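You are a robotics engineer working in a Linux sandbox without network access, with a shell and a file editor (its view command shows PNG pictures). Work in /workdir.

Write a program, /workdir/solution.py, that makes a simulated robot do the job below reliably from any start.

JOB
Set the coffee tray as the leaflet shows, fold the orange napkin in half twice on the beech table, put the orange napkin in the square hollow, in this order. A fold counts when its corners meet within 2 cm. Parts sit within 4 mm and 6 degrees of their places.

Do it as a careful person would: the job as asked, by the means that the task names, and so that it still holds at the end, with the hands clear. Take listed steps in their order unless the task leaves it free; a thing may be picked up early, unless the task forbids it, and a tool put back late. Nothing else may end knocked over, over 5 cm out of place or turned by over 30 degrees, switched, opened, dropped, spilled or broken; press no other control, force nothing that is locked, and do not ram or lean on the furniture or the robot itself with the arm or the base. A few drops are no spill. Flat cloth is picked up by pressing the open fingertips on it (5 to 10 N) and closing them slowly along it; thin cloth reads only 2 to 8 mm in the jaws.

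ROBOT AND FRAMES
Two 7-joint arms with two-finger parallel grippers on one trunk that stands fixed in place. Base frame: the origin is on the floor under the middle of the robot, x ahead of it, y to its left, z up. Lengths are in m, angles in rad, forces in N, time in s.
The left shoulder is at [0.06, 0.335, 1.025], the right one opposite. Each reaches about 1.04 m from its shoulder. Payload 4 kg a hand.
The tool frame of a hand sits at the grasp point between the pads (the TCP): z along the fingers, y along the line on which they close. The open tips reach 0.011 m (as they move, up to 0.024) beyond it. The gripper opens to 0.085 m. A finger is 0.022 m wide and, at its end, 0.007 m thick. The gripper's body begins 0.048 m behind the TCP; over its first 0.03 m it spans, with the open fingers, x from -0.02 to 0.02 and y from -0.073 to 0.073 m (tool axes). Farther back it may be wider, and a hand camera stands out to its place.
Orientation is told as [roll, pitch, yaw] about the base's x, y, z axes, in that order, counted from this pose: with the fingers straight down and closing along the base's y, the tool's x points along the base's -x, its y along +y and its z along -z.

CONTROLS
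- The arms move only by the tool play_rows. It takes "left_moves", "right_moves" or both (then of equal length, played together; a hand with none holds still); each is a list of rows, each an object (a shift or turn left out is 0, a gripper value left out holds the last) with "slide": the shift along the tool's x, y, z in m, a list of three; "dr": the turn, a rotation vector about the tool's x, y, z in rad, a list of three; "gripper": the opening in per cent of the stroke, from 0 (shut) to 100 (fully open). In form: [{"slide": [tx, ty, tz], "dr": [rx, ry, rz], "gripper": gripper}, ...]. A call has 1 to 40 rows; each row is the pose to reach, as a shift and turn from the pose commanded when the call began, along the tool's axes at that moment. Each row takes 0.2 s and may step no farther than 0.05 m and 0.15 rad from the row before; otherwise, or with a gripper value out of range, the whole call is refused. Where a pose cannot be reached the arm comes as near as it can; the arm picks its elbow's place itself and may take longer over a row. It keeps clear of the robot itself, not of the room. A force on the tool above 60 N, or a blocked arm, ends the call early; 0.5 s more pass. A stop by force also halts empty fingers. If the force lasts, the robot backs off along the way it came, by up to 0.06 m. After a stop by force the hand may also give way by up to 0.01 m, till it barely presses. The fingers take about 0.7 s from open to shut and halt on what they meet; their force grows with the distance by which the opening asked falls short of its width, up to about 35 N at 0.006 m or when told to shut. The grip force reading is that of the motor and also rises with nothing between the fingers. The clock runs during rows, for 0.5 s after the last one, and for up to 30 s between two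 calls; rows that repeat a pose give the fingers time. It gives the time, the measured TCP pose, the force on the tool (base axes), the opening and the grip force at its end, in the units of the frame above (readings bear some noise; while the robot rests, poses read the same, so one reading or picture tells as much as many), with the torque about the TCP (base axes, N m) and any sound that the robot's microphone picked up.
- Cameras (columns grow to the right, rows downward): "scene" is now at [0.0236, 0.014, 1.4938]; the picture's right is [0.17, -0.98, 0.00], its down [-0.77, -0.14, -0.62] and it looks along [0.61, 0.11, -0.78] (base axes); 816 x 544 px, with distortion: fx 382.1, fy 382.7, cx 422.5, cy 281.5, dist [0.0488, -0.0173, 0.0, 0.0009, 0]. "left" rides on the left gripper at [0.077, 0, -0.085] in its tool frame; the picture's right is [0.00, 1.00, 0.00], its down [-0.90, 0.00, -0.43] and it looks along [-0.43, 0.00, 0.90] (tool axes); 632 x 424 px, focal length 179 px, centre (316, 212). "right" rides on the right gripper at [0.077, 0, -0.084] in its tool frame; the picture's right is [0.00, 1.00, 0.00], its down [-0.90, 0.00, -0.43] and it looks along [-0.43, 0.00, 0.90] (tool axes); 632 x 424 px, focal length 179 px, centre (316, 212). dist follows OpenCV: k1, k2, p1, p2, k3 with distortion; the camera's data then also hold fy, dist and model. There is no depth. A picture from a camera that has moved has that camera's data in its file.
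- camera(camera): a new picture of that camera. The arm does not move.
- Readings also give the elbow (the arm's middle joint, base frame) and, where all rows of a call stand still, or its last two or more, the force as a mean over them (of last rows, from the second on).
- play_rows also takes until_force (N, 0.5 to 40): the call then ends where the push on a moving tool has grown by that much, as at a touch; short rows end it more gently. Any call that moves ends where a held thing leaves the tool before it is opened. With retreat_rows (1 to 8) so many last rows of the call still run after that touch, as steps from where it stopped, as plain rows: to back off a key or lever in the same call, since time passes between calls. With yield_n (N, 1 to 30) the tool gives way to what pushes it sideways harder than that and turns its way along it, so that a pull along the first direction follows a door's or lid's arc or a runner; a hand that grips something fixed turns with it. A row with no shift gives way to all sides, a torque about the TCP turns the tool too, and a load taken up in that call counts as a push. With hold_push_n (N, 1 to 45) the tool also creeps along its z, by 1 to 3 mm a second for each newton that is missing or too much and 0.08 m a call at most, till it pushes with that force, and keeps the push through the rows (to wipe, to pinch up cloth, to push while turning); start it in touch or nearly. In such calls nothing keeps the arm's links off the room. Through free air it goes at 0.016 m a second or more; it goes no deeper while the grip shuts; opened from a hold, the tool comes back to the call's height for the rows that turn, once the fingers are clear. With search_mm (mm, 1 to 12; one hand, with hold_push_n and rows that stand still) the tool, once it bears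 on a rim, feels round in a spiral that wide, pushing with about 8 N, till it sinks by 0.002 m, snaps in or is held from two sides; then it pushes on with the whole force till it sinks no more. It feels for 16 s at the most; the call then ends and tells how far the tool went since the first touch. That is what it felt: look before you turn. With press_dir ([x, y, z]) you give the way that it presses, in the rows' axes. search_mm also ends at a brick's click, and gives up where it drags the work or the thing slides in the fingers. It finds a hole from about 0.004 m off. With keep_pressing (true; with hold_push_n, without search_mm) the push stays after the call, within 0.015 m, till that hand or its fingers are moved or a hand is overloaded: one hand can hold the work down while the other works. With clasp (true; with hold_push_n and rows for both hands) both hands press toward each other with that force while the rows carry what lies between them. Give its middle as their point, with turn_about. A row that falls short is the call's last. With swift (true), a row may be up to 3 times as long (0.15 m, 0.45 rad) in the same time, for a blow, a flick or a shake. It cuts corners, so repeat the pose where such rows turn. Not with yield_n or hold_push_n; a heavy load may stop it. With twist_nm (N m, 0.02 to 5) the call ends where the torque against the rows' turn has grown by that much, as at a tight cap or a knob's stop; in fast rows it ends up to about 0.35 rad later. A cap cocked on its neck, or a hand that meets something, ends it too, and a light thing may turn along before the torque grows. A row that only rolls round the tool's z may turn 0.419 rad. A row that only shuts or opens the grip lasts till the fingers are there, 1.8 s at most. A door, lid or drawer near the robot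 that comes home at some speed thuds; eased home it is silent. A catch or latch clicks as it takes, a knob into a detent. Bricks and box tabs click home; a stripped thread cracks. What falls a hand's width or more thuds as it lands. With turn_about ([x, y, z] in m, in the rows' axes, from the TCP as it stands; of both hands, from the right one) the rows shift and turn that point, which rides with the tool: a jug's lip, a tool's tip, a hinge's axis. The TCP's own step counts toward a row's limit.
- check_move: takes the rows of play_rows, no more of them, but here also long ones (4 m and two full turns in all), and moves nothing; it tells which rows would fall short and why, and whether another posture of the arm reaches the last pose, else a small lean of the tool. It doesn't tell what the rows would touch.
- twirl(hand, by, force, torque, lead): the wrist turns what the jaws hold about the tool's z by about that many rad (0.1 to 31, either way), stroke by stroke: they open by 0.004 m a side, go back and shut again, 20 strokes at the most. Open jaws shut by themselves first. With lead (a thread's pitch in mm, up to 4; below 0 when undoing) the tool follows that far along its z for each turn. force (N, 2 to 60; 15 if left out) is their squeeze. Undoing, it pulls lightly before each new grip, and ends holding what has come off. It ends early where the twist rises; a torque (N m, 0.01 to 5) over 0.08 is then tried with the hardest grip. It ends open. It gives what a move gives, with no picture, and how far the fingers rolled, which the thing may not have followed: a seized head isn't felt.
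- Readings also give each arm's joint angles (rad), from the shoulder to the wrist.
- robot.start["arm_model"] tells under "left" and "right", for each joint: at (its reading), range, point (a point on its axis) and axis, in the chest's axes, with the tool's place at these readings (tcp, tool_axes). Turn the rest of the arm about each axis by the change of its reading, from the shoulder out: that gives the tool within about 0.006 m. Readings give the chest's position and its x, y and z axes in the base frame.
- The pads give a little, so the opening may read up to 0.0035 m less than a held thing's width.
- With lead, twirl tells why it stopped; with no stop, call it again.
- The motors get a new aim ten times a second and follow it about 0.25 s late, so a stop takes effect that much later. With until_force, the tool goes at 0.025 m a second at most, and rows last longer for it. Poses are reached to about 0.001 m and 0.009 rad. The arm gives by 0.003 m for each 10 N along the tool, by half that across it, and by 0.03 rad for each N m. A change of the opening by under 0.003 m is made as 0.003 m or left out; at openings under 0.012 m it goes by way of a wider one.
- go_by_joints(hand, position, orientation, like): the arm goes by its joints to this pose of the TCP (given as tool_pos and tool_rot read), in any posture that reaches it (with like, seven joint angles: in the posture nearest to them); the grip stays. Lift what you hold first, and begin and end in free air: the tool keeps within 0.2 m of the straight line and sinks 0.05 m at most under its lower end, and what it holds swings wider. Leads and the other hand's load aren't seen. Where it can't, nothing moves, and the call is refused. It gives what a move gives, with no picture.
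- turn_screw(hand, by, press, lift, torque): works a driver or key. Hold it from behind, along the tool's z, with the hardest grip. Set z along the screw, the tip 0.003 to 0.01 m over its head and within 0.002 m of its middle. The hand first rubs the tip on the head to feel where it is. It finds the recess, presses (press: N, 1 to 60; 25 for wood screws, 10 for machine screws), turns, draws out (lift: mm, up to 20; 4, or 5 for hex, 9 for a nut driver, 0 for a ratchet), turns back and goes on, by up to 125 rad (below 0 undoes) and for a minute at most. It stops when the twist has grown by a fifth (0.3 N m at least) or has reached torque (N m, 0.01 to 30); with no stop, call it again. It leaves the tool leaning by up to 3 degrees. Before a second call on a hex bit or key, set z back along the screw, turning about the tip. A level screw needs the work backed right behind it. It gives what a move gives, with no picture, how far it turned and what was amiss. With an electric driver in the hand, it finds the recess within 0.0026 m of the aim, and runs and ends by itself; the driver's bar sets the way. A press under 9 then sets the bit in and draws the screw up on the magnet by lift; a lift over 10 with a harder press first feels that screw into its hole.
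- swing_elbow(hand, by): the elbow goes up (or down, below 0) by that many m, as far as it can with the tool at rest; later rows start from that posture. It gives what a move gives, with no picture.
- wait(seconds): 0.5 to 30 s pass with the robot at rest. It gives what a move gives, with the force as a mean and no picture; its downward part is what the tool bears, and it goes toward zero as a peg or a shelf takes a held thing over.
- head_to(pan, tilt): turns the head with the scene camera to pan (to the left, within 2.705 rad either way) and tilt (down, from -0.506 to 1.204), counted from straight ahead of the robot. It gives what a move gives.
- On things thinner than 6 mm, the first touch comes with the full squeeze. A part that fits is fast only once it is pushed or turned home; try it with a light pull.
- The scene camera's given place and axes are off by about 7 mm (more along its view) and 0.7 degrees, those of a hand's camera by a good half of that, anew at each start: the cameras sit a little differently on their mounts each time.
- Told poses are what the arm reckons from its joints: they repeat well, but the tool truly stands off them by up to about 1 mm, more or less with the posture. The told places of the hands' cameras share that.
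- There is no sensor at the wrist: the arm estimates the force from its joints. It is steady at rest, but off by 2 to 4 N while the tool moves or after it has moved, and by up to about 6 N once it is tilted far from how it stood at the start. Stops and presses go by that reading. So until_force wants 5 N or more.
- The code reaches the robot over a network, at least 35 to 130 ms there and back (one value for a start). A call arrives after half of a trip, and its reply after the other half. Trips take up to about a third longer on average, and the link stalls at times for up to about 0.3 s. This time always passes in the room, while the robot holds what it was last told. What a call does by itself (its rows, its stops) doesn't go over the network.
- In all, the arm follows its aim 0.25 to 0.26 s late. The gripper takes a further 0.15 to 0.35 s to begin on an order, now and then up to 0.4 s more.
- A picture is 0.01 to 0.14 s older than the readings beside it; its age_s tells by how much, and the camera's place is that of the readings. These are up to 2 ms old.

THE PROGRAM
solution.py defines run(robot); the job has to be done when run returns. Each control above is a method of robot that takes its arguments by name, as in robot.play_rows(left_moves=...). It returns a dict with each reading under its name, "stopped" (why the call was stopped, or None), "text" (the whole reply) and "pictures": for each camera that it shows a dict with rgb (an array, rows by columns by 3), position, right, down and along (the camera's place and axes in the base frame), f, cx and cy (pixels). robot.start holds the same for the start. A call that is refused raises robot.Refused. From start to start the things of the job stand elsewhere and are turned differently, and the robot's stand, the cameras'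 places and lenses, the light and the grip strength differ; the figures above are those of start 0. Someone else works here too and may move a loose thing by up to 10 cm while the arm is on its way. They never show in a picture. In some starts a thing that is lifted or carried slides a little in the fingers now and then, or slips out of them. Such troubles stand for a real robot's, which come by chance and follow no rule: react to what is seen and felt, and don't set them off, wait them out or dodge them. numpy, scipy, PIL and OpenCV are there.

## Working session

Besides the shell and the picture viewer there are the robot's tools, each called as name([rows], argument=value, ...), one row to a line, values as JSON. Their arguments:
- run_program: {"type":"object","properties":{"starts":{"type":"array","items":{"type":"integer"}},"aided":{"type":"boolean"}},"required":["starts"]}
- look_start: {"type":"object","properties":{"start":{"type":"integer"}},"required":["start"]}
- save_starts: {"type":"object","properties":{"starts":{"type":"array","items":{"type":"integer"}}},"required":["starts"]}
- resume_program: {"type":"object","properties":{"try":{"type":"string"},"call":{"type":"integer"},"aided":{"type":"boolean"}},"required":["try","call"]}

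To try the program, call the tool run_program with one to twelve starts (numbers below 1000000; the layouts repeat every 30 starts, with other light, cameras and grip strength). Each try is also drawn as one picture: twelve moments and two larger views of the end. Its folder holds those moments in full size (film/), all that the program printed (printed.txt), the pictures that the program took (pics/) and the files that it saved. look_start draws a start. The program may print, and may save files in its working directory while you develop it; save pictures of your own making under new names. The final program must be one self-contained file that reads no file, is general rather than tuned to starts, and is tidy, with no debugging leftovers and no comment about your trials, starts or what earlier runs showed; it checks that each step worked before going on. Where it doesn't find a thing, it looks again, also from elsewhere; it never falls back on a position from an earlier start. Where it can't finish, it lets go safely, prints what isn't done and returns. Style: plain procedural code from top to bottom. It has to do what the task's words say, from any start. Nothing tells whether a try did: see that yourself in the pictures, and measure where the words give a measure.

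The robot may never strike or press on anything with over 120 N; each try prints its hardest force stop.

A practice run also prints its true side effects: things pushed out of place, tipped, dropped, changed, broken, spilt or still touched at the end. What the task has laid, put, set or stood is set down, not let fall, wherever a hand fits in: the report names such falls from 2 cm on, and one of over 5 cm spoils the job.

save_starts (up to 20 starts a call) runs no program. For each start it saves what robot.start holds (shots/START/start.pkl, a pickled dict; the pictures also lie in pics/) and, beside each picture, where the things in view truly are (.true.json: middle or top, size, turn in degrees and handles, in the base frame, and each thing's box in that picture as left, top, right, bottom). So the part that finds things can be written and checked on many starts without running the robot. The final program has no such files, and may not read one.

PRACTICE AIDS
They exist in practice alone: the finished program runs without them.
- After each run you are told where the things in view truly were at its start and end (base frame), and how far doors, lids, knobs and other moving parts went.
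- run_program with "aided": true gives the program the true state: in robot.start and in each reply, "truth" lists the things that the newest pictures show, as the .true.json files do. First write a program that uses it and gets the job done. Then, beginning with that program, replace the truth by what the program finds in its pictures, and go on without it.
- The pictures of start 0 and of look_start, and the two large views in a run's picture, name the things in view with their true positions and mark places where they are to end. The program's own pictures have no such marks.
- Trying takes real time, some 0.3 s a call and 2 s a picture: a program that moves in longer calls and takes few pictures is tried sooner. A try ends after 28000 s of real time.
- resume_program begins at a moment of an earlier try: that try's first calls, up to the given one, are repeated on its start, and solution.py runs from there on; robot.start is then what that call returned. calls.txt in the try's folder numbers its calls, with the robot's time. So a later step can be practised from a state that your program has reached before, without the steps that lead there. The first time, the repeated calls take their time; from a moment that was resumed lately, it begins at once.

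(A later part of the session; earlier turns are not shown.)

```bash
cd /workdir && ls src tmp && wc -l src/*.py && cat src/d_napkin.py
```

```text
src:
a_core.py
b_things.py
c_parts.py
d_napkin.py
w_run.py
x1.py
x2.py
x3.py
x4.py
x5.py
x6.py
x7.py
x8.py
x_lib.py
z_dev.py

tmp:
a.jpg
a.png
b.jpg
b.png
c.jpg
cal.py
cal2.py
col.py
dev.py
mm.py
mont.py
mz.py
o.txt
prof.py
sheet.py
sheet0.jpg
sheet1.jpg
sheet2.jpg
sheet3.jpg
src_011
strip.py
strip2.py
t1.py
t10.py
t11.py
t12.py
t13.py
t14.py
t15.py
t16.py
t17.py
t18.py
t19.py
t2.py
t20.py
t21.py
t22.py
t3.py
t4.py
t5.py
t6.py
t7.py
t8.py
t9.py
tints.pkl
  382 src/a_core.py
  333 src/b_things.py
  441 src/c_parts.py
  238 src/d_napkin.py
   10 src/w_run.py
   17 src/x1.py
   26 src/x2.py
   38 src/x3.py
   33 src/x4.py
   26 src/x5.py
   55 src/x6.py
   39 src/x7.py
   30 src/x8.py
  116 src/x_lib.py
   69 src/z_dev.py
 1853 total


# ---------------------------------------------------------------- the napkin

NAPKIN_SIDE = 0.29
PINCH_OPENING = 0.04
AHEAD, LEFTWARD = LEVEL[:2]
INWARD = {"left": -np.pi / 2, "right": np.pi / 2}


def heading_of(vector):
    return np.arctan2(vector[1], vector[0])


def in_lane(x, y, z):
    """A point with its y counted from the middle of the free lane between the trays."""
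    left = placed(world["blue tray"], rectangle(BLUE_TRAY_SIZE)[0])[:, 1].min()
    right = placed(world["tray"], rectangle(TRAY_SIZE)[0])[:, 1].max()
    return np.array([x, y + (left + right) / 2 + 0.01, z])


def tip_pose(hand, tip, heading, tilt=0.3):
    """The pose that has the shut fingertips at this point, leaning as much more as the reach needs."""
    hinge = direction(bearing(hand, tip) - np.pi / 2)
    for angle in sorted(np.arange(-20, 45) * 0.03, key=abs):
        axes = turn(angle * hinge) @ tool_axes(heading, tilt)
        position = tip - tip_length(0.0) * axes[:, 2] + 0.011 * abs(axes[2, 0]) * UP
        if reaches(hand, position, axes):
            break
    return position, axes


def lead(ways, speed=0.15, headings=INWARD):
    """Lead the fingertips through their lists of points. Tells whether they all still hold cloth."""
    move({hand: [tip_pose(hand, tip, headings[hand]) for tip in ways[hand]] for hand in ways}, speed)
    return all(width(hand) > 0.0006 for hand in ways)


def hover(hands):
    """Raise these hands to where their cameras see the whole lane."""
    move({hand: route(hand, *tip_pose(hand, in_lane(0.15, 0.19 * SIDE[hand], 0.19), INWARD[hand], 0.35))
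          for hand in hands}, opening=PINCH_OPENING)
    return [look(hand) for hand in hands]


def napkin_outline(views, z=0.003):
    """The outline of the largest orange patch, as it would lie at this height."""
    points = table_grid(0.0015, z)
    mask = (tint_map(views, "napkin", points) > 0.5).astype(np.uint8)
    mask = cv2.morphologyEx(mask, cv2.MORPH_OPEN, np.ones((2, 2)))
    mask = cv2.morphologyEx(mask, cv2.MORPH_CLOSE, cv2.getStructuringElement(cv2.MORPH_ELLIPSE, (11, 11)))
    contours = cv2.findContours(mask, cv2.RETR_EXTERNAL, cv2.CHAIN_APPROX_NONE)[0]
    columns, rows = max(contours, key=cv2.contourArea, default=np.zeros((1, 1, 2), int))[:, 0].T
    return points[rows, columns] * [1, 1, 0]


def area_share(outline):
    return cv2.contourArea(outline[:, :2].astype(np.float32)) / NAPKIN_SIDE ** 2


def pinch_pose(hand, spot, heading, opening):
    """A pose with both fingertips level on the spot, as near to this heading as reach and room allow."""
    cloud, choices = around(spot, obstacles()), []
    cloud = cloud[cloud[:, 2] > spot[2] + 0.001]
    for twist, tilt in itertools.product(np.arange(-1.5, 1.6, 0.1), np.arange(0.0, 0.75, 0.1)):
        axes = tool_axes(heading + twist, tilt)
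        position = spot - tip_length(0.0) * axes[:, 2] + (0.003 + 0.011 * abs(axes[2, 0])) * UP
        if reaches(hand, position, axes) and reaches(hand, position + 0.07 * UP, axes):
            room = clearance(position, axes, opening, cloud, 0.005)
            choices.append(((position, axes), 600 * room - abs(twist) - 8 * (tilt - 0.3) ** 2))
    return best_of(choices)[0]


def pinch(spots, headings, opening=PINCH_OPENING):
    """Press the open fingertips on the cloth, shut them slowly and lift a little. Tells whether all hold cloth."""
    poses = {hand: pinch_pose(hand, at_height(spots[hand], ground_height(spots[hand])), headings[hand], opening) for hand in spots}
    if None in poses.values():
        return False
    move({hand: [(position + 0.07 * UP, axes)] * 2 + [(position, axes)] for hand, (position, axes) in poses.items()},
         speed=0.15, opening=opening)
    grip(spots, opening * np.array([1, 1, 1, 0.8, 0.6, 0.4, 0.2, 0]), hold_push_n=7)
    shift(spots, 0.025 * UP, speed=0.08)
    return all(width(hand) > 0.0006 for hand in spots)


def release(hands):
    grip(hands, [PINCH_OPENING / 2, PINCH_OPENING])
    shift(hands, 0.06 * UP)


def fingertips(hand):
    position, axes = pose(hand)
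    return position + tip_length(0.0) * axes[:, 2]


def cloth_between(a, b):
    """About how much cloth lies between two points when it trails from the higher one."""
    return np.linalg.norm((a - b)[:2]) + abs(a[2] - b[2]) / 3


def comb(hands, length):
    """Let the napkin hang, then draw it over the table's edge till its lowest part lies on top. Gives its outline."""
    span = cloth_between(*map(fingertips, hands)) - 0.005 if len(hands) == 2 else 0.1
    height, x = 0.12, length - 0.01

    def way(*stations):
        return {hand: [in_lane(x, span / 2 * SIDE[hand], z) for x, z in stations] for hand in hands}

    shift(hands, 0.08 * UP)
    if lead(way((0.1, 0.2), (0.06, length + 0.04)), 0.2):
        lead(way((-0.07, length + 0.02), (-0.07, height)), 0.2)
        while x < 0.42 and lead(way((min(x, 0.33), height + max(x - 0.33, 0.0)))):
            outline = napkin_outline([look(hand) for hand in hands])
            if outline[:, 0].min() > 0.03:
                return outline
            x += 0.055 - max(outline[:, 0].min(), 0.0)


def lay_down(hands):
    """Lower what the hands hold of the napkin, away from its trailing edge, and let go."""
    ends = {hand: fingertips(hand) for hand in hands}
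    lead({hand: [np.array([min(x + 0.4 * z, 0.34), np.clip(y, -0.125, 0.16), 0.012])] for hand, (x, y, z) in ends.items()})
    release(hands)


def pinch_tip(hand, beside=0.0):
    """Pinch the tip of the cloth that points at the robot, or its edge so far beside the tip."""
    for inset in (0.018, 0.025, 0.035):
        outline = napkin_outline(hover([hand]))
        tip = outline[outline[:, 0].argmin()]
        near = outline[np.linalg.norm(outline - tip, axis=1) <= beside]
        spot = near[np.abs(near[:, 1] - tip[1]).argmax()]
        spot = spot + inset * way_in(outline, spot)
        spot[0] = max(spot[0], 0.04)
        if np.linalg.norm((spot - fingertips(OTHER[hand]))[:2]) < 0.17:
            break
        if pinch({hand: spot}, {hand: INWARD[hand] * 0.7}):
            return True
        release([hand])
    return False


def way_in(outline, point):
    """The direction from a point of the outline into the cloth."""
    contour = outline[:, :2].astype(np.float32)
    return unit(sum(way * (cv2.pointPolygonTest(contour, (point + 0.025 * way)[:2], False) > 0) for way in ring(36)))


def spread():
    """Open the napkin out. What hangs lowest is always a corner, and it lies open at the front after combing.

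    Hung by its edge, the napkin gives a first corner; hung by that edge and corner, it gives the next one.
    """
    first = nearer_hand(in_lane(0.2, 0.0, 0.0))
    make_room(first, in_lane(0.2, 0.0, 0.0))
    for attempt in range(5):
        outline = comb([first], 0.34 if attempt else 0.24) if pinch_tip(first, 0.085) else None
        if attempt and outline is not None and cloth_between(outline[outline[:, 0].argmin()], fingertips(first)) > 0.29:
            break
        lay_down([first])
    if not pinch_tip(OTHER[first]) or comb(HANDS, 0.23) is None:
        return False
    lead({hand: [at_height(fingertips(hand) + 0.035 * AHEAD, 0.06)] for hand in HANDS})
    lay_down([first])
    return pinch_tip(first) and comb(HANDS, 0.27) is not None


def corners_of(outline):
    """The corners of an oblong outline (near right, far right, far left, near left), and how blunt each is."""
    angle = np.radians((cv2.minAreaRect(outline[:, :2].astype(np.float32))[2] + 45) % 90 - 45)
    corners = []
    for quarter in (-2, -1, 0, 1):
        sides = np.array([direction(angle + (quarter + step) * np.pi / 2) for step in (0, 1)])
        tip = outline[(outline @ sides.sum(0)).argmax()]
        corners.append((outline[np.linalg.norm(outline - tip, axis=1) < 0.03] @ sides.T).max(0) @ sides)
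    return np.array(corners), cKDTree(outline).query(corners)[0]


def near_corners(outline):
    """The two corners toward the robot, if they lie flat with a whole edge between them."""
    (right, _, _, left), blunt = corners_of(outline)
    world["score"] = np.linalg.norm(left - right), blunt, area_share(outline)
    if abs(np.linalg.norm(left - right) - NAPKIN_SIDE + 0.005) < 0.02 and blunt[[0, 3]].max() < 0.009:
        return {"left": left, "right": right}


def along_edge(corners, depth, inset):
    """For each hand: a point so far from the near edge and from its side, and the heading along that edge."""
    across = unit(corners["left"] - corners["right"])
    return ({hand: corners[hand] + depth * np.cross(across, UP) - inset * SIDE[hand] * across for hand in HANDS},
            {hand: heading_of(-SIDE[hand] * across) for hand in HANDS})


def fold_once(corners):
    """Lift the napkin by its near corners, lay half of it down and bring them back onto the other two."""
    if not pinch(*along_edge(corners, V["depth"], V["inset"]), V["op1"]):
        return False
    for _ in range(2):
        outline = comb(HANDS, 0.265)
        corners = outline is not None and near_corners(outline)
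        if corners:
            inset = (np.linalg.norm(corners["left"] - corners["right"]) - cloth_between(*map(fingertips, HANDS))) / 2
            stations = [(along_edge(corners, depth, inset), z) for depth, z in ((0.19, 0.08), (0.1, 0.04), (0.01, 0.018), (0.01, 0.007))]
            return lead({hand: [spots[hand] + z * UP for (spots, _), z in stations] for hand in HANDS}, 0.08,
                        stations[0][0][1])
    return False


def fold_again(outline):
    """Take both layers at the middle of the right edge over to the left edge."""
    corners = corners_of(outline)[0]
    right, left = corners[:2].mean(0), corners[2:].mean(0)
    along = unit(left - right)
    hand = nearer_hand(corners.mean(0))
    headings = {hand: heading_of(along) - np.pi / 2}
    make_room(hand, corners.mean(0))
    if not pinch({hand: right + V["depth2"] * along}, headings, V["op2"]):
        return False
    way = [right + 0.07 * along + 0.06 * UP, (left + right) / 2 + 0.075 * UP,
           left - 0.08 * along + 0.05 * UP, left - 0.03 * along + 0.022 * UP, left - 0.03 * along + 0.012 * UP]
    if not lead({hand: way}, 0.08, headings):
        return False
    grip([hand], [PINCH_OPENING / 2, PINCH_OPENING])
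    shift([hand], 0.06 * along, speed=0.06)
    return True


def put_napkin(outline):
    """Take the napkin by its folded right edge and draw it over the rim into the square hollow."""
    corners = corners_of(outline)[0]
    right, left = corners[:2].mean(0), corners[2:].mean(0)
    along, hand = unit(right - left), "right"
    make_room(hand, left)
    if not pinch({hand: right - V["depth3"] * along}, {hand: heading_of(along) + np.pi / 2}, V["op3"]):
        return False
    end = np.linalg.norm(right - left) / 2 - 0.025
    way = placed(world["tray"], SQUARE_MIDDLE + [[0, 0.15, 0.035], [0, 0, 0.035], [0, -end, 0.025], [0, -end, 0.008]])
    return lead({hand: way}, 0.08, {hand: heading_of(world["tray"][1][:, 0])})
```

```bash
cd /workdir && cat src/x7.py src/z_dev.py src/w_run.py && cat tmp/strip.py tmp/strip2.py
```

```text
TRACE = 'spread pinch pinch_tip comb near_corners fold_once fold_again put_napkin'.split()
V = {}
def true_corners(): return np.array([to_frame(c) for c in TRUTH['orange napkin']['own_corners']]) * 1000
def result(tag, *extra):
    c = true_corners()[world.get('order', [0, 1, 2, 3])]
    log('RESULT', tag, c[0].round().astype(int).tolist(), *[(a - b).round().astype(int).tolist() for a, b in ((c[1], c[0]), (c[2], c[3]), (c[3], c[0]))], *extra)
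def cycle():
    world.pop('order', None)
    for n in range(4):
        outline = napkin_outline(hover(HANDS))
        corners = near_corners(outline)
        if corners and area_share(outline) > 0.7: break
        if n == 3: log('RESULT spread failed'); return
        spread(); lay_down([h for h in HANDS if width(h) < 0.015] or ['left'])
    log('RESULT spread', n)
    c = true_corners(); near = np.argsort(c[:, 0]); tr, tl = sorted(near[:2], key=lambda i: c[i, 1]); br, bl = sorted(near[2:], key=lambda i: c[i, 1])
    world['order'] = [bl, tl, tr, br]
    ok = fold_once(corners)
    if not ok: lay_down(HANDS); log('RESULT fold1 failed'); return
    release(HANDS); outline = napkin_outline(hover(HANDS)); result('fold1', V['depth'], V['inset'], V['op1'])
    ok = fold_again(outline); release(HANDS); outline = napkin_outline(hover(HANDS)); result('fold2', ok, V['depth2'], V['op2'])
    if not ok: return
    ok = put_napkin(outline); w = width('right'); release(['right']); outline = napkin_outline([look_at(placed(world['tray'], SQUARE_MIDDLE), 0.25)], 0.015); result('put', ok, w, V['depth3'], V['op3'])
    return outline
def run(robot):
    world.clear()
    world.update(robot=robot, now=robot.start, axes=LEVEL, origin=TABLE_HEIGHT * UP, set={}, heap=np.zeros((0, 3)))
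    survey(); world['heap'] = np.zeros((0, 3)); k = layout(robot)
    for rep in range(2):
        V['depth'], V['inset'], V['op1'] = [(0.012, 0.024, 0.04), (0.018, 0.024, 0.03), (0.022, 0.024, 0.036), (0.008, 0.024, 0.036)][(k + rep) % 4]
        V['depth2'], V['op2'] = [(0.014, 0.04), (0.01, 0.05), (0.022, 0.04)][(k + rep) % 3]
        V['depth3'], V['op3'] = [(0.012, 0.05), (0.018, 0.06)][(k // 4 + rep) % 2]
        outline = cycle()
        if rep == 0 and outline is not None and outline[:, 1].mean() < -0.15:
            c = corners_of(outline)[0]
            if not pinch({'right': c[3] * 0.7 + c[1] * 0.3}, {'right': 0.5}): return
            lead({'right': [at_height(fingertips('right'), 0.3), np.array([0.13, 0, 0.3]), np.array([0.15, 0, 0.02])]}); release(['right'])


# ---- practice only
import pickle, time, functools, traceback
np.set_printoptions(suppress=True, linewidth=250, precision=4)
REC = []; TRUTH = {}; DEPTH = [0]; T0 = time.time(); NPIC = [0]
NAMES={'holder':'copper cup holder','cup':'porcelain cup','dome':'copper dome','tumbler':'teal tumbler','dish':'brass sweet dish','sweet':'pink sweet','lid':'brass dish lid','tray':'walnut coffee tray','blue tray':'blue cup tray'}
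def log(*a):
    with open('log.txt', 'a') as f: print(' ' * DEPTH[0], *a, file=f)
def brief(x):
    if isinstance(x, np.ndarray):
        if x.shape == (3, 3): return 'R(h%.2f t%.2f)' % (np.arctan2(x[1, 0], x[0, 0]), np.arccos(min(1, abs(x[2, 2]))))
        return str(x.round(4).tolist()) if x.size <= 12 else f'<{x.shape}>'
    if isinstance(x, dict): return '<view>' if 'rgb' in x else '{' + ', '.join(f'{k}:{brief(v)}' for k, v in x.items()) + '}'
    if isinstance(x, (list, tuple)): return '(' + ', '.join(brief(v) for v in x[:8]) + ')'
    if isinstance(x, (float, np.floating)): return '%.4f' % x
    return str(x)
class Spy:
    def __init__(s, r): s.r = r; s.start = r.start; s.Refused = r.Refused; s.keep('start', {}, r.start)
    def keep(s, n, kw, out):
        o = dict(out); o['pictures'] = {c: {**p, 'rgb': cv2.imencode('.png', p['rgb'])[1]} for c, p in (out.get('pictures') or {}).items()}
        REC.append(1)
        with open('rec.pkl', 'ab') as f: pickle.dump((n, kw, o), f)
        for t in out.get('truth') or []:
            old = TRUTH.get(t['name']); TRUTH[t['name']] = t
            if t['name'] in NAMES.values() and 'origin' in world and (old is None or np.abs(np.subtract(old['centre'], t['centre'])).max() > 0.0005 or old['tilt'] != t['tilt']):
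                log('   TRUE', t['name'], to_frame(t['centre'])[:2], 'foot %.3f' % (t['foot_top_z'][0] - 0.74), 'tilt', t['tilt'], 'yaw', t['yaw'])
            if 'napkin' in t['name'] and 'origin' in world and (old is None or np.abs(np.subtract(old['own_corners'], t['own_corners'])).max() > 0.002):
                log('   TRUE napkin', [(to_frame(c) * 1000).round().astype(int).tolist() for c in t['own_corners']], t.get('lies_open'), 'top %.3f' % (t['top_z'] - 0.74), {k: v for k, v in t.items() if k not in ('name','centre','corners','top_z','own_corners','lies_open','box')})
    def __getattr__(s, n):
        def call(**kw):
            out = getattr(s.r, n)(**kw)
            if n == 'camera': log(f'#{len(REC)} cam', kw['camera'])
            elif n != 'wait' and 'clock' in out:
                hs = [h for h in HANDS if h + '_moves' in kw]; old = world['now']; world['now'] = out; txt = []
                for h in hs:
                    p, A = pose(h); world['now'] = old; p0, A0 = pose(h); world['now'] = out
                    miss = np.linalg.norm(p0 + A0 @ kw[h + '_moves'][-1].get('slide', [0, 0, 0]) - p)
                    txt.append(f"{h[0].upper()}{len(kw[h + '_moves'])} {(p * 1000).round(1).tolist()} {brief(A)} F{np.round(out[h + '_ft_force']).astype(int).tolist()} w{out[h + '_width'] * 1000:.1f}" + (f' MISS{miss * 1000:.0f}' if miss > 0.004 else ''))
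                world['now'] = old
                extra = [l for l in out['text'].split('\n') if not l.startswith(('left_', 'right_', 'chest', 'head', 'clock')) and l.strip() and 'joints allow' not in l]
                log(f"#{len(REC)} t{out['clock']:.0f}/{time.time() - T0:.0f}", n if n != 'play_rows' else '', *txt, ' '.join(extra)[:260])
            s.keep(n, kw, out)
            return out
        return call
def traced(f):
    @functools.wraps(f)
    def g(*a, **k):
        quiet = f.__name__.startswith(('find_', 'see_', 'plan_', 'relay', 'has_'))
        if not quiet: log('>', f.__name__, brief(a), brief(k) if k else '')
        world.pop('score', None); DEPTH[0] += 1
        if not quiet:
            with open('worlds.pkl', 'ab') as fh: pickle.dump((len(REC), f.__name__, {k: v for k, v in world.items() if k not in ('robot', 'now')}), fh)
        out = f(*a, **k); DEPTH[0] -= 1
        name = next((x for x in a if isinstance(x, str) and x in NAMES), None)
        log('<', f.__name__, name or '', brief(out), brief(world.pop('score', '')), brief(world[name]) if name in world and quiet else '')
        return out
    return g
for _n in 'find_table find_mount take_stock find_tray find_part set_part plan_carry relay_spot pick put_in_seat see_tray see_seat lower see_seated find_fallen search_for plan_righting has_slid'.split() + globals().get('TRACE', []):
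    if _n in globals(): globals()[_n] = traced(globals()[_n])
import os
SIG = {(0.5321, 0.5318, 0.4581, -0.0395): 0, (0.4877, 0.4111, 0.3763, -0.0158): 1, (0.557, 0.4305, 0.4473, -0.1064): 2, (0.454, -0.07, 0.4972, -0.5646): 3, (0.4483, 0.4238, 0.5316, -0.1119): 4, (0.3026, 0.7392, 0.4592, -0.0259): 5, (0.5453, 0.4393, 0.536, -0.0886): 6, (0.4837, 0.3988, 0.3735, -0.0432): 7, (0.4726, 0.3909, 0.4577, -0.0445): 8, (0.4383, 0.4483, 0.5377, -0.0792): 9, (0.4758, 0.5836, 0.3759, -0.0078): 10, (0.436, 0.5259, 0.3764, 0.0143): 11, (0.4613, 0.4244, 0.376, 0.0011): 12, (0.4925, 0.3036, 0.5251, -0.1391): 13, (0.4586, 0.4407, 0.4561, -0.0567): 14, (0.4638, 0.4221, 0.376, -0.0069): 15, (0.4807, 0.533, 0.4547, -0.0653): 16, (0.4822, 0.4008, 0.3738, -0.0413): 17, (0.5636, 0.4211, 0.4557, -0.0604): 18, (0.541, 0.4205, 0.445, -0.1151): 19, (0.316, 0.7266, 0.4545, -0.0708): 20, (0.5723, 0.4314, 0.3749, -0.0295): 21, (0.456, 0.2956, 0.4529, -0.0807): 22, (0.4974, 0.4645, 0.4567, -0.0538): 23, (0.4939, 0.4715, 0.4508, -0.0891): 24, (0.3042, 0.7347, 0.4524, -0.0825): 25, (0.4972, 0.5655, 0.3755, 0.0183): 26, (0.5086, 0.3667, 0.3749, -0.0309): 27, (0.5183, 0.4683, 0.3761, -0.0107): 28, (0.4942, 0.4519, 0.3751, -0.0297): 29}
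def layout(robot): return SIG[min(SIG, key=lambda k: np.abs(np.subtract(k, list(robot.start['left_tool_pos'][:2]) + list(robot.start['right_tool_pos'][:2]))).sum())]
_run = run
def run(robot):
    log(os.getcwd(), layout(robot))
    try: _run(Spy(robot))
    except Exception: log(traceback.format_exc()); print(traceback.format_exc()[-600:])
    print('real', round(time.time() - T0), 'clock', world['now']['clock'])


def run(robot):
    world.clear()
    world.update(robot=robot, now=robot.start, axes=LEVEL, origin=TABLE_HEIGHT * UP, set={}, heap=np.zeros((0, 3)))
    survey()
    for name in SECTIONS:
        if not set_part(name):
            print("Not done:", name)
            return
exec(open('/workdir/tmp/dev.py').read())
def top(V,res,z=0.003,x0=-0.04,x1=0.42,y0=-0.23,y1=0.27):
    P=grid(np.arange(x1,x0,-res),np.arange(y1,y0,-res),[z])[:,:,0]; im=0;W=1e-6
    for v in V:
        px=project(v,P); w=(unit(v['position']-P)[...,2]**12*sample(v['free'],px))[...,None]; im=im+w*sample(v['rgb'],px); W=W+w
    return np.clip(im/W,0,255).astype(np.uint8)[...,::-1].copy(),lambda p:(int(round((y1-p[1])/res)),int(round((x1-p[0])/res)))
def groups(run,first=29):
    G=[]
    for k in cams(run):
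        if k<first or run[0][k][1]['camera']=='scene': continue
        if G and k-G[-1][-1]==2: G[-1].append(k)
        else: G.append([k])
    return G
def tile(run,g,nxt,res,tag,line=True,**kw):
    restore(run,max(g[-1],40)); V=[view_at(run,k) for k in g]; im,px=top(V,res,**kw)
    if line:
        for p in napkin_outline(V)[::3]: cv2.circle(im,px(p),0,(0,255,0))
    t=truth_at(run,g[-1]).get('orange napkin')
    for i,c in enumerate(t['own_corners'] if t else []): cv2.circle(im,px(to_frame(c)),3,[(255,0,0),(255,255,255)][i%2],1)
    for k in range(g[-1],nxt):
        n,kw,o=run[0][k]
        if 'hold_push_n' in kw:
            for h in HANDS:
                if h+'_moves' in kw:
                    world['now']=o; p,A=pose(h); p=p+0.024*A[:,2]
                    cv2.line(im,px(p-0.02*A[:,1]),px(p+0.02*A[:,1]),(0,0,0),1); cv2.putText(im,'%.1f'%(run[0][min(k+1,len(run[0])-1)][2].get(h+'_width',0)*1000),px(p+[0.02,-0.015,0]),0,0.35,(255,255,0))
    cv2.putText(im,f'{tag}#{g[0]}',(2,10),0,0.38,(0,0,0)); return im
if __name__=='__main__':
    n=int(sys.argv[2]); res=0.5*n/1700; T=[]
    for s in sys.argv[3:]:
        s,*sel=s.split(':'); run=load_run(f'{sys.argv[1]}_start{s}'); G=groups(run)
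        for i,g in enumerate(G):
            if sel and not int(sel[0])<=g[0]<=int(sel[-1]): continue
            T.append(tile(run,g,G[i+1][0] if i+1<len(G) else len(run[0]),res,s,n>6))
    sheet(T,n,'/workdir/tmp/a.jpg')
exec(open('/workdir/tmp/strip.py').read().split("if __name__")[0])
n=int(sys.argv[2]); res=0.42*n/1700; T=[]
for s in sys.argv[3:]:
    s,*sel=s.split(':'); run=load_run(f'{sys.argv[1]}_start{s}'); G=groups(run)
    for i,g in enumerate(G):
        nxt=G[i+1][0] if i+1<len(G) else len(run[0])
        if sel and not int(sel[0])<=g[0]<=int(sel[-1]): continue
        if any('hold_push_n' in run[0][k][1] for k in range(g[-1],nxt)): T.append(tile(run,g,nxt,res,s,False,x0=-0.01,x1=0.39,y0=-0.19,y1=0.23))
sheet(T,n,'/workdir/tmp/a.jpg')
```

```bash
cd /workdir && cat src/a_core.py
```

```text
"""Set the coffee tray, fold the napkin in half twice and put it in the square hollow.

Once the table is found, all places are given in its frame: x runs from its front
edge to the back, y to the left and z up from its top.
"""
import itertools

import cv2
import numpy as np
from scipy.ndimage import map_coordinates, maximum_filter
from scipy.optimize import least_squares
from scipy.spatial import cKDTree
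from scipy.spatial.transform import Rotation

HANDS = ("left", "right")
OTHER = {"left": "right", "right": "left"}
SIDE = {"left": 1.0, "right": -1.0}
UP = np.array([0.0, 0.0, 1.0])
STROKE = 0.085
WRIST_TO_TCP = 0.3095
WRIST_REACH = 0.72
CAMERA_IN_TOOL = np.array([0.077, 0.0, -0.085])

# What is known in this run: the robot, its last readings, the frame, the cameras' mounts, the things.
world = {}


# ---------------------------------------------------------------- geometry

def unit(vector):
    return vector / np.maximum(np.linalg.norm(vector, axis=-1, keepdims=True), 1e-9)


def turn(vector):
    return Rotation.from_rotvec(vector).as_matrix()


def wrap(angle):
    return (angle + np.pi) % (2 * np.pi) - np.pi


def direction(angle):
    return np.array([np.cos(angle), np.sin(angle), 0.0])


def at_height(point, z):
    return np.array([point[0], point[1], z])


def grid(*ranges):
    return np.stack(np.meshgrid(*ranges, indexing="ij"), -1)


def tool_axes(heading, tilt, lean=None):
    """Tool axes with the camera toward heading and the fingers tilted toward lean (or heading)."""
    lean = heading if lean is None else lean
    return turn(tilt * direction(lean - np.pi / 2)) @ turn(heading * UP) @ np.diag([1.0, -1.0, -1.0])


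def tip_length(opening):
    """How far the fingertips reach beyond the TCP; they swing forward as they close."""
    return 0.0243 - 0.057 + np.sqrt(0.057 ** 2 - (opening / 2 - 0.006) ** 2)


def gripper_boxes(opening):
    """The gripper as boxes (low corner, high corner) in the tool frame."""
    half, tip = opening / 2, tip_length(opening)
    boxes = [((-0.011, half, tip - 0.009), (0.011, half + 0.0075, tip)),
             ((-0.011, half, tip - 0.038), (0.011, half + 0.012, tip - 0.009)),
             ((-0.016, half, tip - 0.055), (0.016, half + 0.031, tip - 0.038))]
    for a, b in ((0.0, 0.33), (0.33, 0.67), (0.67, 1.0)):
        inner = min(half + (0.008 - half) * t for t in (a, b))
        outer = max(half + 0.033 + (0.036 - half) * t for t in (a, b))
        boxes.append(((-0.02, inner, tip - 0.055 - 0.04 * b), (0.02, outer, tip - 0.055 - 0.04 * a)))
    boxes += [((low[0], -high[1], low[2]), (high[0], -low[1], high[2])) for low, high in boxes]
    boxes += [((-0.015, -0.025, -0.095), (0.015, 0.025, -0.046)),
              ((-0.02, -0.07, -0.098), (0.02, 0.07, -0.07)),
              ((-0.04, -0.04, -0.26), (0.04, 0.04, -0.093)),
              ((-0.057, -0.019, -0.12), (-0.03, 0.019, -0.077)),
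              ((0.06, -0.018, -0.12), (0.101, 0.018, -0.079)),
              ((0.03, -0.048, -0.165), (0.085, 0.048, -0.133))]
    return np.array(boxes)


# ---------------------------------------------------------------- moving

def to_frame(point):
    return world["axes"].T @ (np.asarray(point, float) - world["origin"])


def shoulder(hand):
    return to_frame([0.06, 0.335 * SIDE[hand], 1.025])


def bearing(hand, point):
    offset = point - shoulder(hand)
    return np.arctan2(offset[1], offset[0])


def pose(hand):
    now = world["now"]
    axes = Rotation.from_euler("xyz", now[hand + "_tool_rot"]).as_matrix() @ np.diag([-1.0, 1.0, -1.0])
    return to_frame(now[hand + "_tool_pos"]), world["axes"].T @ axes


def width(hand):
    return world["now"][hand + "_width"]


def reaches(hand, position, axes):
    return 0.29 < np.linalg.norm(position - WRIST_TO_TCP * axes[:, 2] - shoulder(hand)) < WRIST_REACH


def within_reach(hand, position, axes):
    """The axes, leaned away from the shoulder or toward it by as little as brings the position in reach."""
    hinge = direction(bearing(hand, position) - np.pi / 2)
    leaned = (turn(angle * hinge) @ axes for angle in sorted(np.arange(-30, 31) * 0.03, key=abs))
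    return next((choice for choice in leaned if reaches(hand, position, choice)), axes)


def winding(hand):
    """About how far the wrist has turned the camera to the left from the far side of the hand."""
    return -SIDE[hand] * world["now"][hand + "_joint angles"][6]


def pose_numbers(hand, position, axes, wound=0.0):
    """A pose as position, lean and spin; the spin is counted the way that the wrist can turn."""
    side = np.cross(-UP, axes[:, 2])
    lean = unit(side) * np.arctan2(np.linalg.norm(side), -axes[2, 2])
    level = turn(-lean) @ axes[:, 0]
    middle = bearing(hand, position) + wound
    return np.r_[position, lean, middle + wrap(np.arctan2(level[1], level[0]) - middle)]


def numbers_pose(numbers):
    return numbers[:3], turn(numbers[3:6]) @ tool_axes(numbers[6], 0.0)


def play(rows, **options):
    moves = {hand + "_moves": rows[hand] for hand in rows}
    world["now"] = world["robot"].play_rows(**moves, **options)
    return world["now"]["stopped"]


def move(paths, speed=0.22, opening=None, **options):
    """Lead hands together through their lists of (position, axes). Tells why it stopped, if it did."""
    poses = {hand: [pose(hand)] for hand in paths}
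    last = {hand: pose_numbers(hand, *pose(hand), winding(hand)) for hand in paths}
    for goals in zip(*paths.values()):
        ends = {hand: pose_numbers(hand, *goal) for hand, goal in zip(paths, goals)}
        legs = [ends[hand] - last[hand] for hand in paths]
        count = max(max(np.linalg.norm(leg[:3]) / (0.2 * speed), (np.linalg.norm(leg[3:6]) + abs(leg[6])) / 0.14)
                    for leg in legs)
        for hand in paths:
            poses[hand] += [numbers_pose(step) for step in np.linspace(last[hand], ends[hand], int(count) + 2)[1:]]
        last = ends
    jaws = {} if opening is None else {"gripper": min(100.0, 100 * opening / STROKE)}
    for first in range(0, len(poses[hand]) - 1, 40):
        rows = {}
        for hand in paths:
            start, frame = poses[hand][first]
            rows[hand] = [{"slide": (frame.T @ (p - start)).tolist(),
                           "dr": Rotation.from_matrix(frame.T @ axes).as_rotvec().tolist(), **jaws}
                          for p, axes in poses[hand][first + 1:first + 41]]
        if play(rows, **options):
            break
    return world["now"]["stopped"]


def shift(hands, offset, **options):
    return move({hand: [(pose(hand)[0] + offset, pose(hand)[1])] for hand in hands}, **options)


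def grip(hands, openings, **options):
    rows = [{"gripper": float(np.clip(100 * opening / STROKE, 0, 100))} for opening in openings]
    return play({hand: rows for hand in hands}, **options)


def view_pose(hand, target, distance, heading=None, tilt=0.1):
    """A pose in reach from which the hand's camera sees the target clear of the fingers."""
    lean = bearing(hand, target)
    for change in sorted(np.arange(-12, 24) * 0.05, key=abs):
        axes = tool_axes(lean if heading is None else heading, tilt + change, lean)
        position = target - axes @ (CAMERA_IN_TOOL + distance * np.array([-0.15, 0.0, 0.99]))
        if reaches(hand, position, axes):
            break
    return position, axes


# ---------------------------------------------------------------- pictures

def make_view(camera, picture):
    """A picture with its camera's data as told, in the present frame."""
    u, _, vt = np.linalg.svd(np.column_stack([picture[key] for key in ("right", "down", "along")]))
    view = {"camera": camera, "rgb": picture["rgb"],
            "position": to_frame(picture["position"]), "axes": world["axes"].T @ u @ vt,
            "focal": np.array([picture["f"], picture.get("fy", picture["f"])]),
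            "centre": np.array([picture["cx"], picture["cy"]]) - 0.5, "dist": picture.get("dist")}
    if camera in HANDS:
        view["tool"], view["opening"] = pose(camera), width(camera)
    return view


def remounted(view, mount):
    return {**view, "position": view["position"] + view["axes"] @ mount[:3], "axes": view["axes"] @ turn(mount[3:])}


def project(view, points):
    local = (points - view["position"]) @ view["axes"]
    flat = local[..., :2] / np.maximum(local[..., 2:], 0.004)
    if view["dist"] is not None:
        k1, k2, p1, p2, k3 = view["dist"]
        x, y = flat[..., 0], flat[..., 1]
        r2 = np.minimum(x * x + y * y, 2.5)
        radial = 1 + r2 * (k1 + r2 * (k2 + r2 * k3))
        flat = np.stack([x * radial + 2 * p1 * x * y + p2 * (r2 + 2 * x * x),
                         y * radial + 2 * p2 * x * y + p1 * (r2 + 2 * y * y)], -1)
    return flat * view["focal"] + view["centre"]


def sample(image, pixels):
    """Values of an image at (column, row) places; zero outside it."""
    if image.ndim == 3:
        return np.stack([sample(image[..., i], pixels) for i in range(image.shape[2])], -1)
    return map_coordinates(image, [pixels[..., 1], pixels[..., 0]], np.float32, order=1)


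def prepared(view):
    """Add the tints, the colour gradients and the mask of what the hand itself doesn't hide."""
    free = np.ones(view["rgb"].shape[:2], np.uint8)
    if "tool" in view:
        position, axes = view["tool"]
        for box in gripper_boxes(view["opening"])[:-4]:
            pixels = project(view, position + grid(*box.T).reshape(-1, 3) @ axes.T)
            cv2.fillConvexPoly(free, cv2.convexHull(pixels.round().astype(np.int32)), 0)
    smooth = cv2.GaussianBlur(view["rgb"].astype(np.float32), (0, 0), 0.8).transpose(2, 0, 1)
    red, green, blue = np.log(smooth + 8)
    tint = np.dstack([red - green, green - blue, np.maximum(np.maximum(red, green), blue)])
    red, green, blue = smooth
    colour = np.dstack([(red + green + blue) / 3, 2 * (red - green), 1.5 * (green - blue)])
    level = cv2.GaussianBlur(colour[..., 0], (0, 0), 8)[..., None] + 40
    dx, dy = (cv2.Sobel(colour, -1, *order, scale=0.125) / level for order in ((1, 0), (0, 1)))
    return {**view, "tint": tint, "dx": dx, "dy": dy, "free": cv2.erode(free, np.ones((3, 3), np.uint8))}


def snapshot(camera):
    world["now"] = world["robot"].wait(seconds=0.5)
    return make_view(camera, world["robot"].camera(camera=camera)["pictures"][camera])


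def look(camera):
    return prepared(remounted(snapshot(camera), world["mount"][camera]))


def image_normals(view, points, tangents):
    pixels = project(view, points)
    along = unit(project(view, points + 0.0005 * tangents) - pixels)
    return pixels, along[..., ::-1] * [1, -1]


def edge_strength(view, pixels, normals):
    """How much more the colour changes across than along the outline at these places."""
    dx, dy = sample(view["dx"], pixels), sample(view["dy"], pixels)
    across = np.linalg.norm(dx * normals[..., :1] + dy * normals[..., 1:], axis=-1)
    along = np.linalg.norm(dy * normals[..., :1] - dx * normals[..., 1:], axis=-1)
    return np.maximum(across - 1.5 * along, 0) * (sample(view["free"], pixels) > 0.99)


def outline_score(view, points, tangents):
    """From 0 to 1: how well outlines (the last axis but one runs along each) lie on edges."""
    pixels, normals = image_normals(view, points, tangents)
    strength = edge_strength(view, pixels, normals)
    seen = np.maximum(sample(view["free"], pixels).sum(-1), 0.4 * points.shape[-2])
    return (strength / (strength + 0.03)).sum(-1) / seen


def nearest_edges(view, points, tangents, span):
    """For each outline point: the nearby edge's pixel, its normal, and whether there is one."""
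    pixels, normals = image_normals(view, points, tangents)
    steps = np.arange(-span, span + 0.1, 0.25)
    strength = edge_strength(view, pixels[:, None] + steps[:, None] * normals[:, None], normals[:, None])
    strength = cv2.GaussianBlur(strength, (7, 1), 1.5, borderType=cv2.BORDER_REPLICATE)
    peaks = strength * (strength >= maximum_filter(strength, (1, 3)))
    peaks[:, [0, -1]] = 0
    best = (peaks / (peaks + 0.05) * np.exp(-0.5 * (steps / span) ** 2)).argmax(1)
    return pixels + steps[best, None] * normals, normals, peaks[np.arange(len(best)), best] > 0.012


def fit_outline(views, outline, place, freedom, spans=(3, 2, 1.5)):
    """Settle a body's outline on the edges of the views.

    outline(eye) gives points and tangents in the body's frame, place is (position, axes), and each
    row of freedom is a way (shift, turn) in which it may move, as large as is to be expected.
    Returns the place and the share of the visible outline that lies on edges.
    """
    def moved(amounts):
        step = amounts @ freedom
        return place[0] + step[:3], turn(step[3:]) @ place[1]

    def misses(amounts):
        position, axes = moved(amounts)
        gaps = [((project(view, position + points @ axes.T) - edges) * normals).sum(1)
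                for view, points, edges, normals in matches]
        return np.concatenate(gaps + [0.5 * amounts])

    amounts = np.zeros(len(freedom))
    for span in spans:
        position, axes = moved(amounts)
        matches, seen = [], 0
        for view in views:
            points, tangents = outline(axes.T @ (view["position"] - position))
            edges, normals, found = nearest_edges(view, position + points @ axes.T, tangents @ axes.T, span)
            matches.append((view, points[found], edges[found], normals[found]))
            seen += max(sample(view["free"], project(view, position + points @ axes.T)).sum(), 0.3 * len(points))
        amounts = least_squares(misses, amounts, loss="cauchy", f_scale=span / 3).x
    return moved(amounts), (np.abs(misses(amounts)[:-len(amounts)]) < 1.0).sum() / seen


# ---------------------------------------------------------------- the hand cameras' mounts

def matched_rays(views):
    """Features seen in two of the views: the views' numbers and both rays in camera axes."""
    sift = cv2.SIFT_create(2500, contrastThreshold=0.015, enable_precise_upscale=True)
    features = []
    for view in views:
        keys, marks = sift.detectAndCompute(cv2.cvtColor(view["rgb"], cv2.COLOR_RGB2GRAY), prepared(view)["free"])
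        flat = (np.array([key.pt for key in keys]) - view["centre"]) / view["focal"]
        features.append((np.c_[flat, np.ones(len(flat))], np.sqrt(marks / marks.sum(1, keepdims=True))))
    pairs = []
    for i, j in itertools.combinations(range(len(views)), 2):
        for best, second in cv2.BFMatcher().knnMatch(features[i][1], features[j][1], k=2):
            if best.distance < 0.8 * second.distance:
                pairs.append((i, j, features[i][0][best.queryIdx], features[j][0][best.trainIdx]))
    return [np.array(column) for column in zip(*pairs)]


def pad_edges(view):
    """The two edges of each open pad that stand out against the room, with the way off the pad."""
    position, axes = view["tool"]
    tip, edges = tip_length(view["opening"]), []
    for y in np.array([-1, 1]) * (view["opening"] / 2 + 0.0003):
        edges += [((x, y, tip), (1, 0, 0), (0, 0, 1)) for x in np.linspace(-0.008, 0.009, 14)]
        edges += [((-0.011, y, tip - z), (0, 0, 1), (-1, 0, 0)) for z in np.linspace(0.004, 0.032, 14)]
    points, tangents, outward = np.array(edges, float).transpose(1, 0, 2) @ axes.T
    return position + points, tangents, outward


def find_mount(views):
    """How a camera truly sits on its hand, from features of the room and from its own fingers."""
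    first, second, rays_a, rays_b = matched_rays(views)
    places, frames = (np.array([view[key] for view in views]) for key in ("position", "axes"))
    blend = {**views[-1], "rgb": np.mean([view["rgb"] for view in views], 0)}
    points, tangents, outward = pad_edges(blend)

    def ray_gaps(mount):
        axes, eyes = frames @ turn(mount[3:]), places + frames @ mount[:3]
        a, b = np.einsum("nij,nj->ni", axes[first], rays_a), np.einsum("nij,nj->ni", axes[second], rays_b)
        plane_a, plane_b = np.cross(eyes[second] - eyes[first], a), np.cross(eyes[second] - eyes[first], b)
        slopes = np.c_[np.einsum("nji,nj->ni", axes[second], plane_a)[:, :2],
                       np.einsum("nji,nj->ni", axes[first], plane_b)[:, :2]]
        return blend["focal"][0] * (plane_a * b).sum(1) / np.maximum(np.linalg.norm(slopes, axis=1), 1e-9)

    def all_gaps(mount):
        pads = ((project(remounted(blend, mount), points) - edges) * normals).sum(1)[found]
        return np.r_[ray_gaps(mount)[good], np.tile(pads, 4)]

    mount = np.zeros(6)
    for limit in (10, 3):
        good = np.abs(ray_gaps(mount)) < limit
        mount = least_squares(lambda m: np.r_[ray_gaps(m)[good], m / 0.01], mount,
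                              loss="cauchy", f_scale=limit / 3, x_scale=0.01).x
    near, far = np.arange(-0.003, 0.0031, 0.0005), np.arange(-0.012, 0.0121, 0.0005)
    offsets = grid(near, near, far).reshape(-1, 1, 3) @ blend["tool"][1].T
    grey, view = np.log(blend["rgb"].mean(2) + 20), remounted(blend, mount)
    outside, inside = (sample(grey, project(view, points + offsets + step * outward)) for step in (0.0015, -0.0015))
    mount[:3] -= blend["axes"].T @ offsets[np.minimum(outside - inside, 0.6).sum(1).argmax(), 0]
    blend = {**prepared(blend), "free": np.ones(grey.shape)}
    for limit in (3, 1.5):
        good = np.abs(ray_gaps(mount)) < limit
        edges, normals, found = nearest_edges(remounted(blend, mount), points, tangents, limit)
        mount = least_squares(all_gaps, mount, loss="cauchy", f_scale=limit / 3, x_scale=0.01).x
    return mount, good.sum() > 80 and found.mean() > 0.7
```

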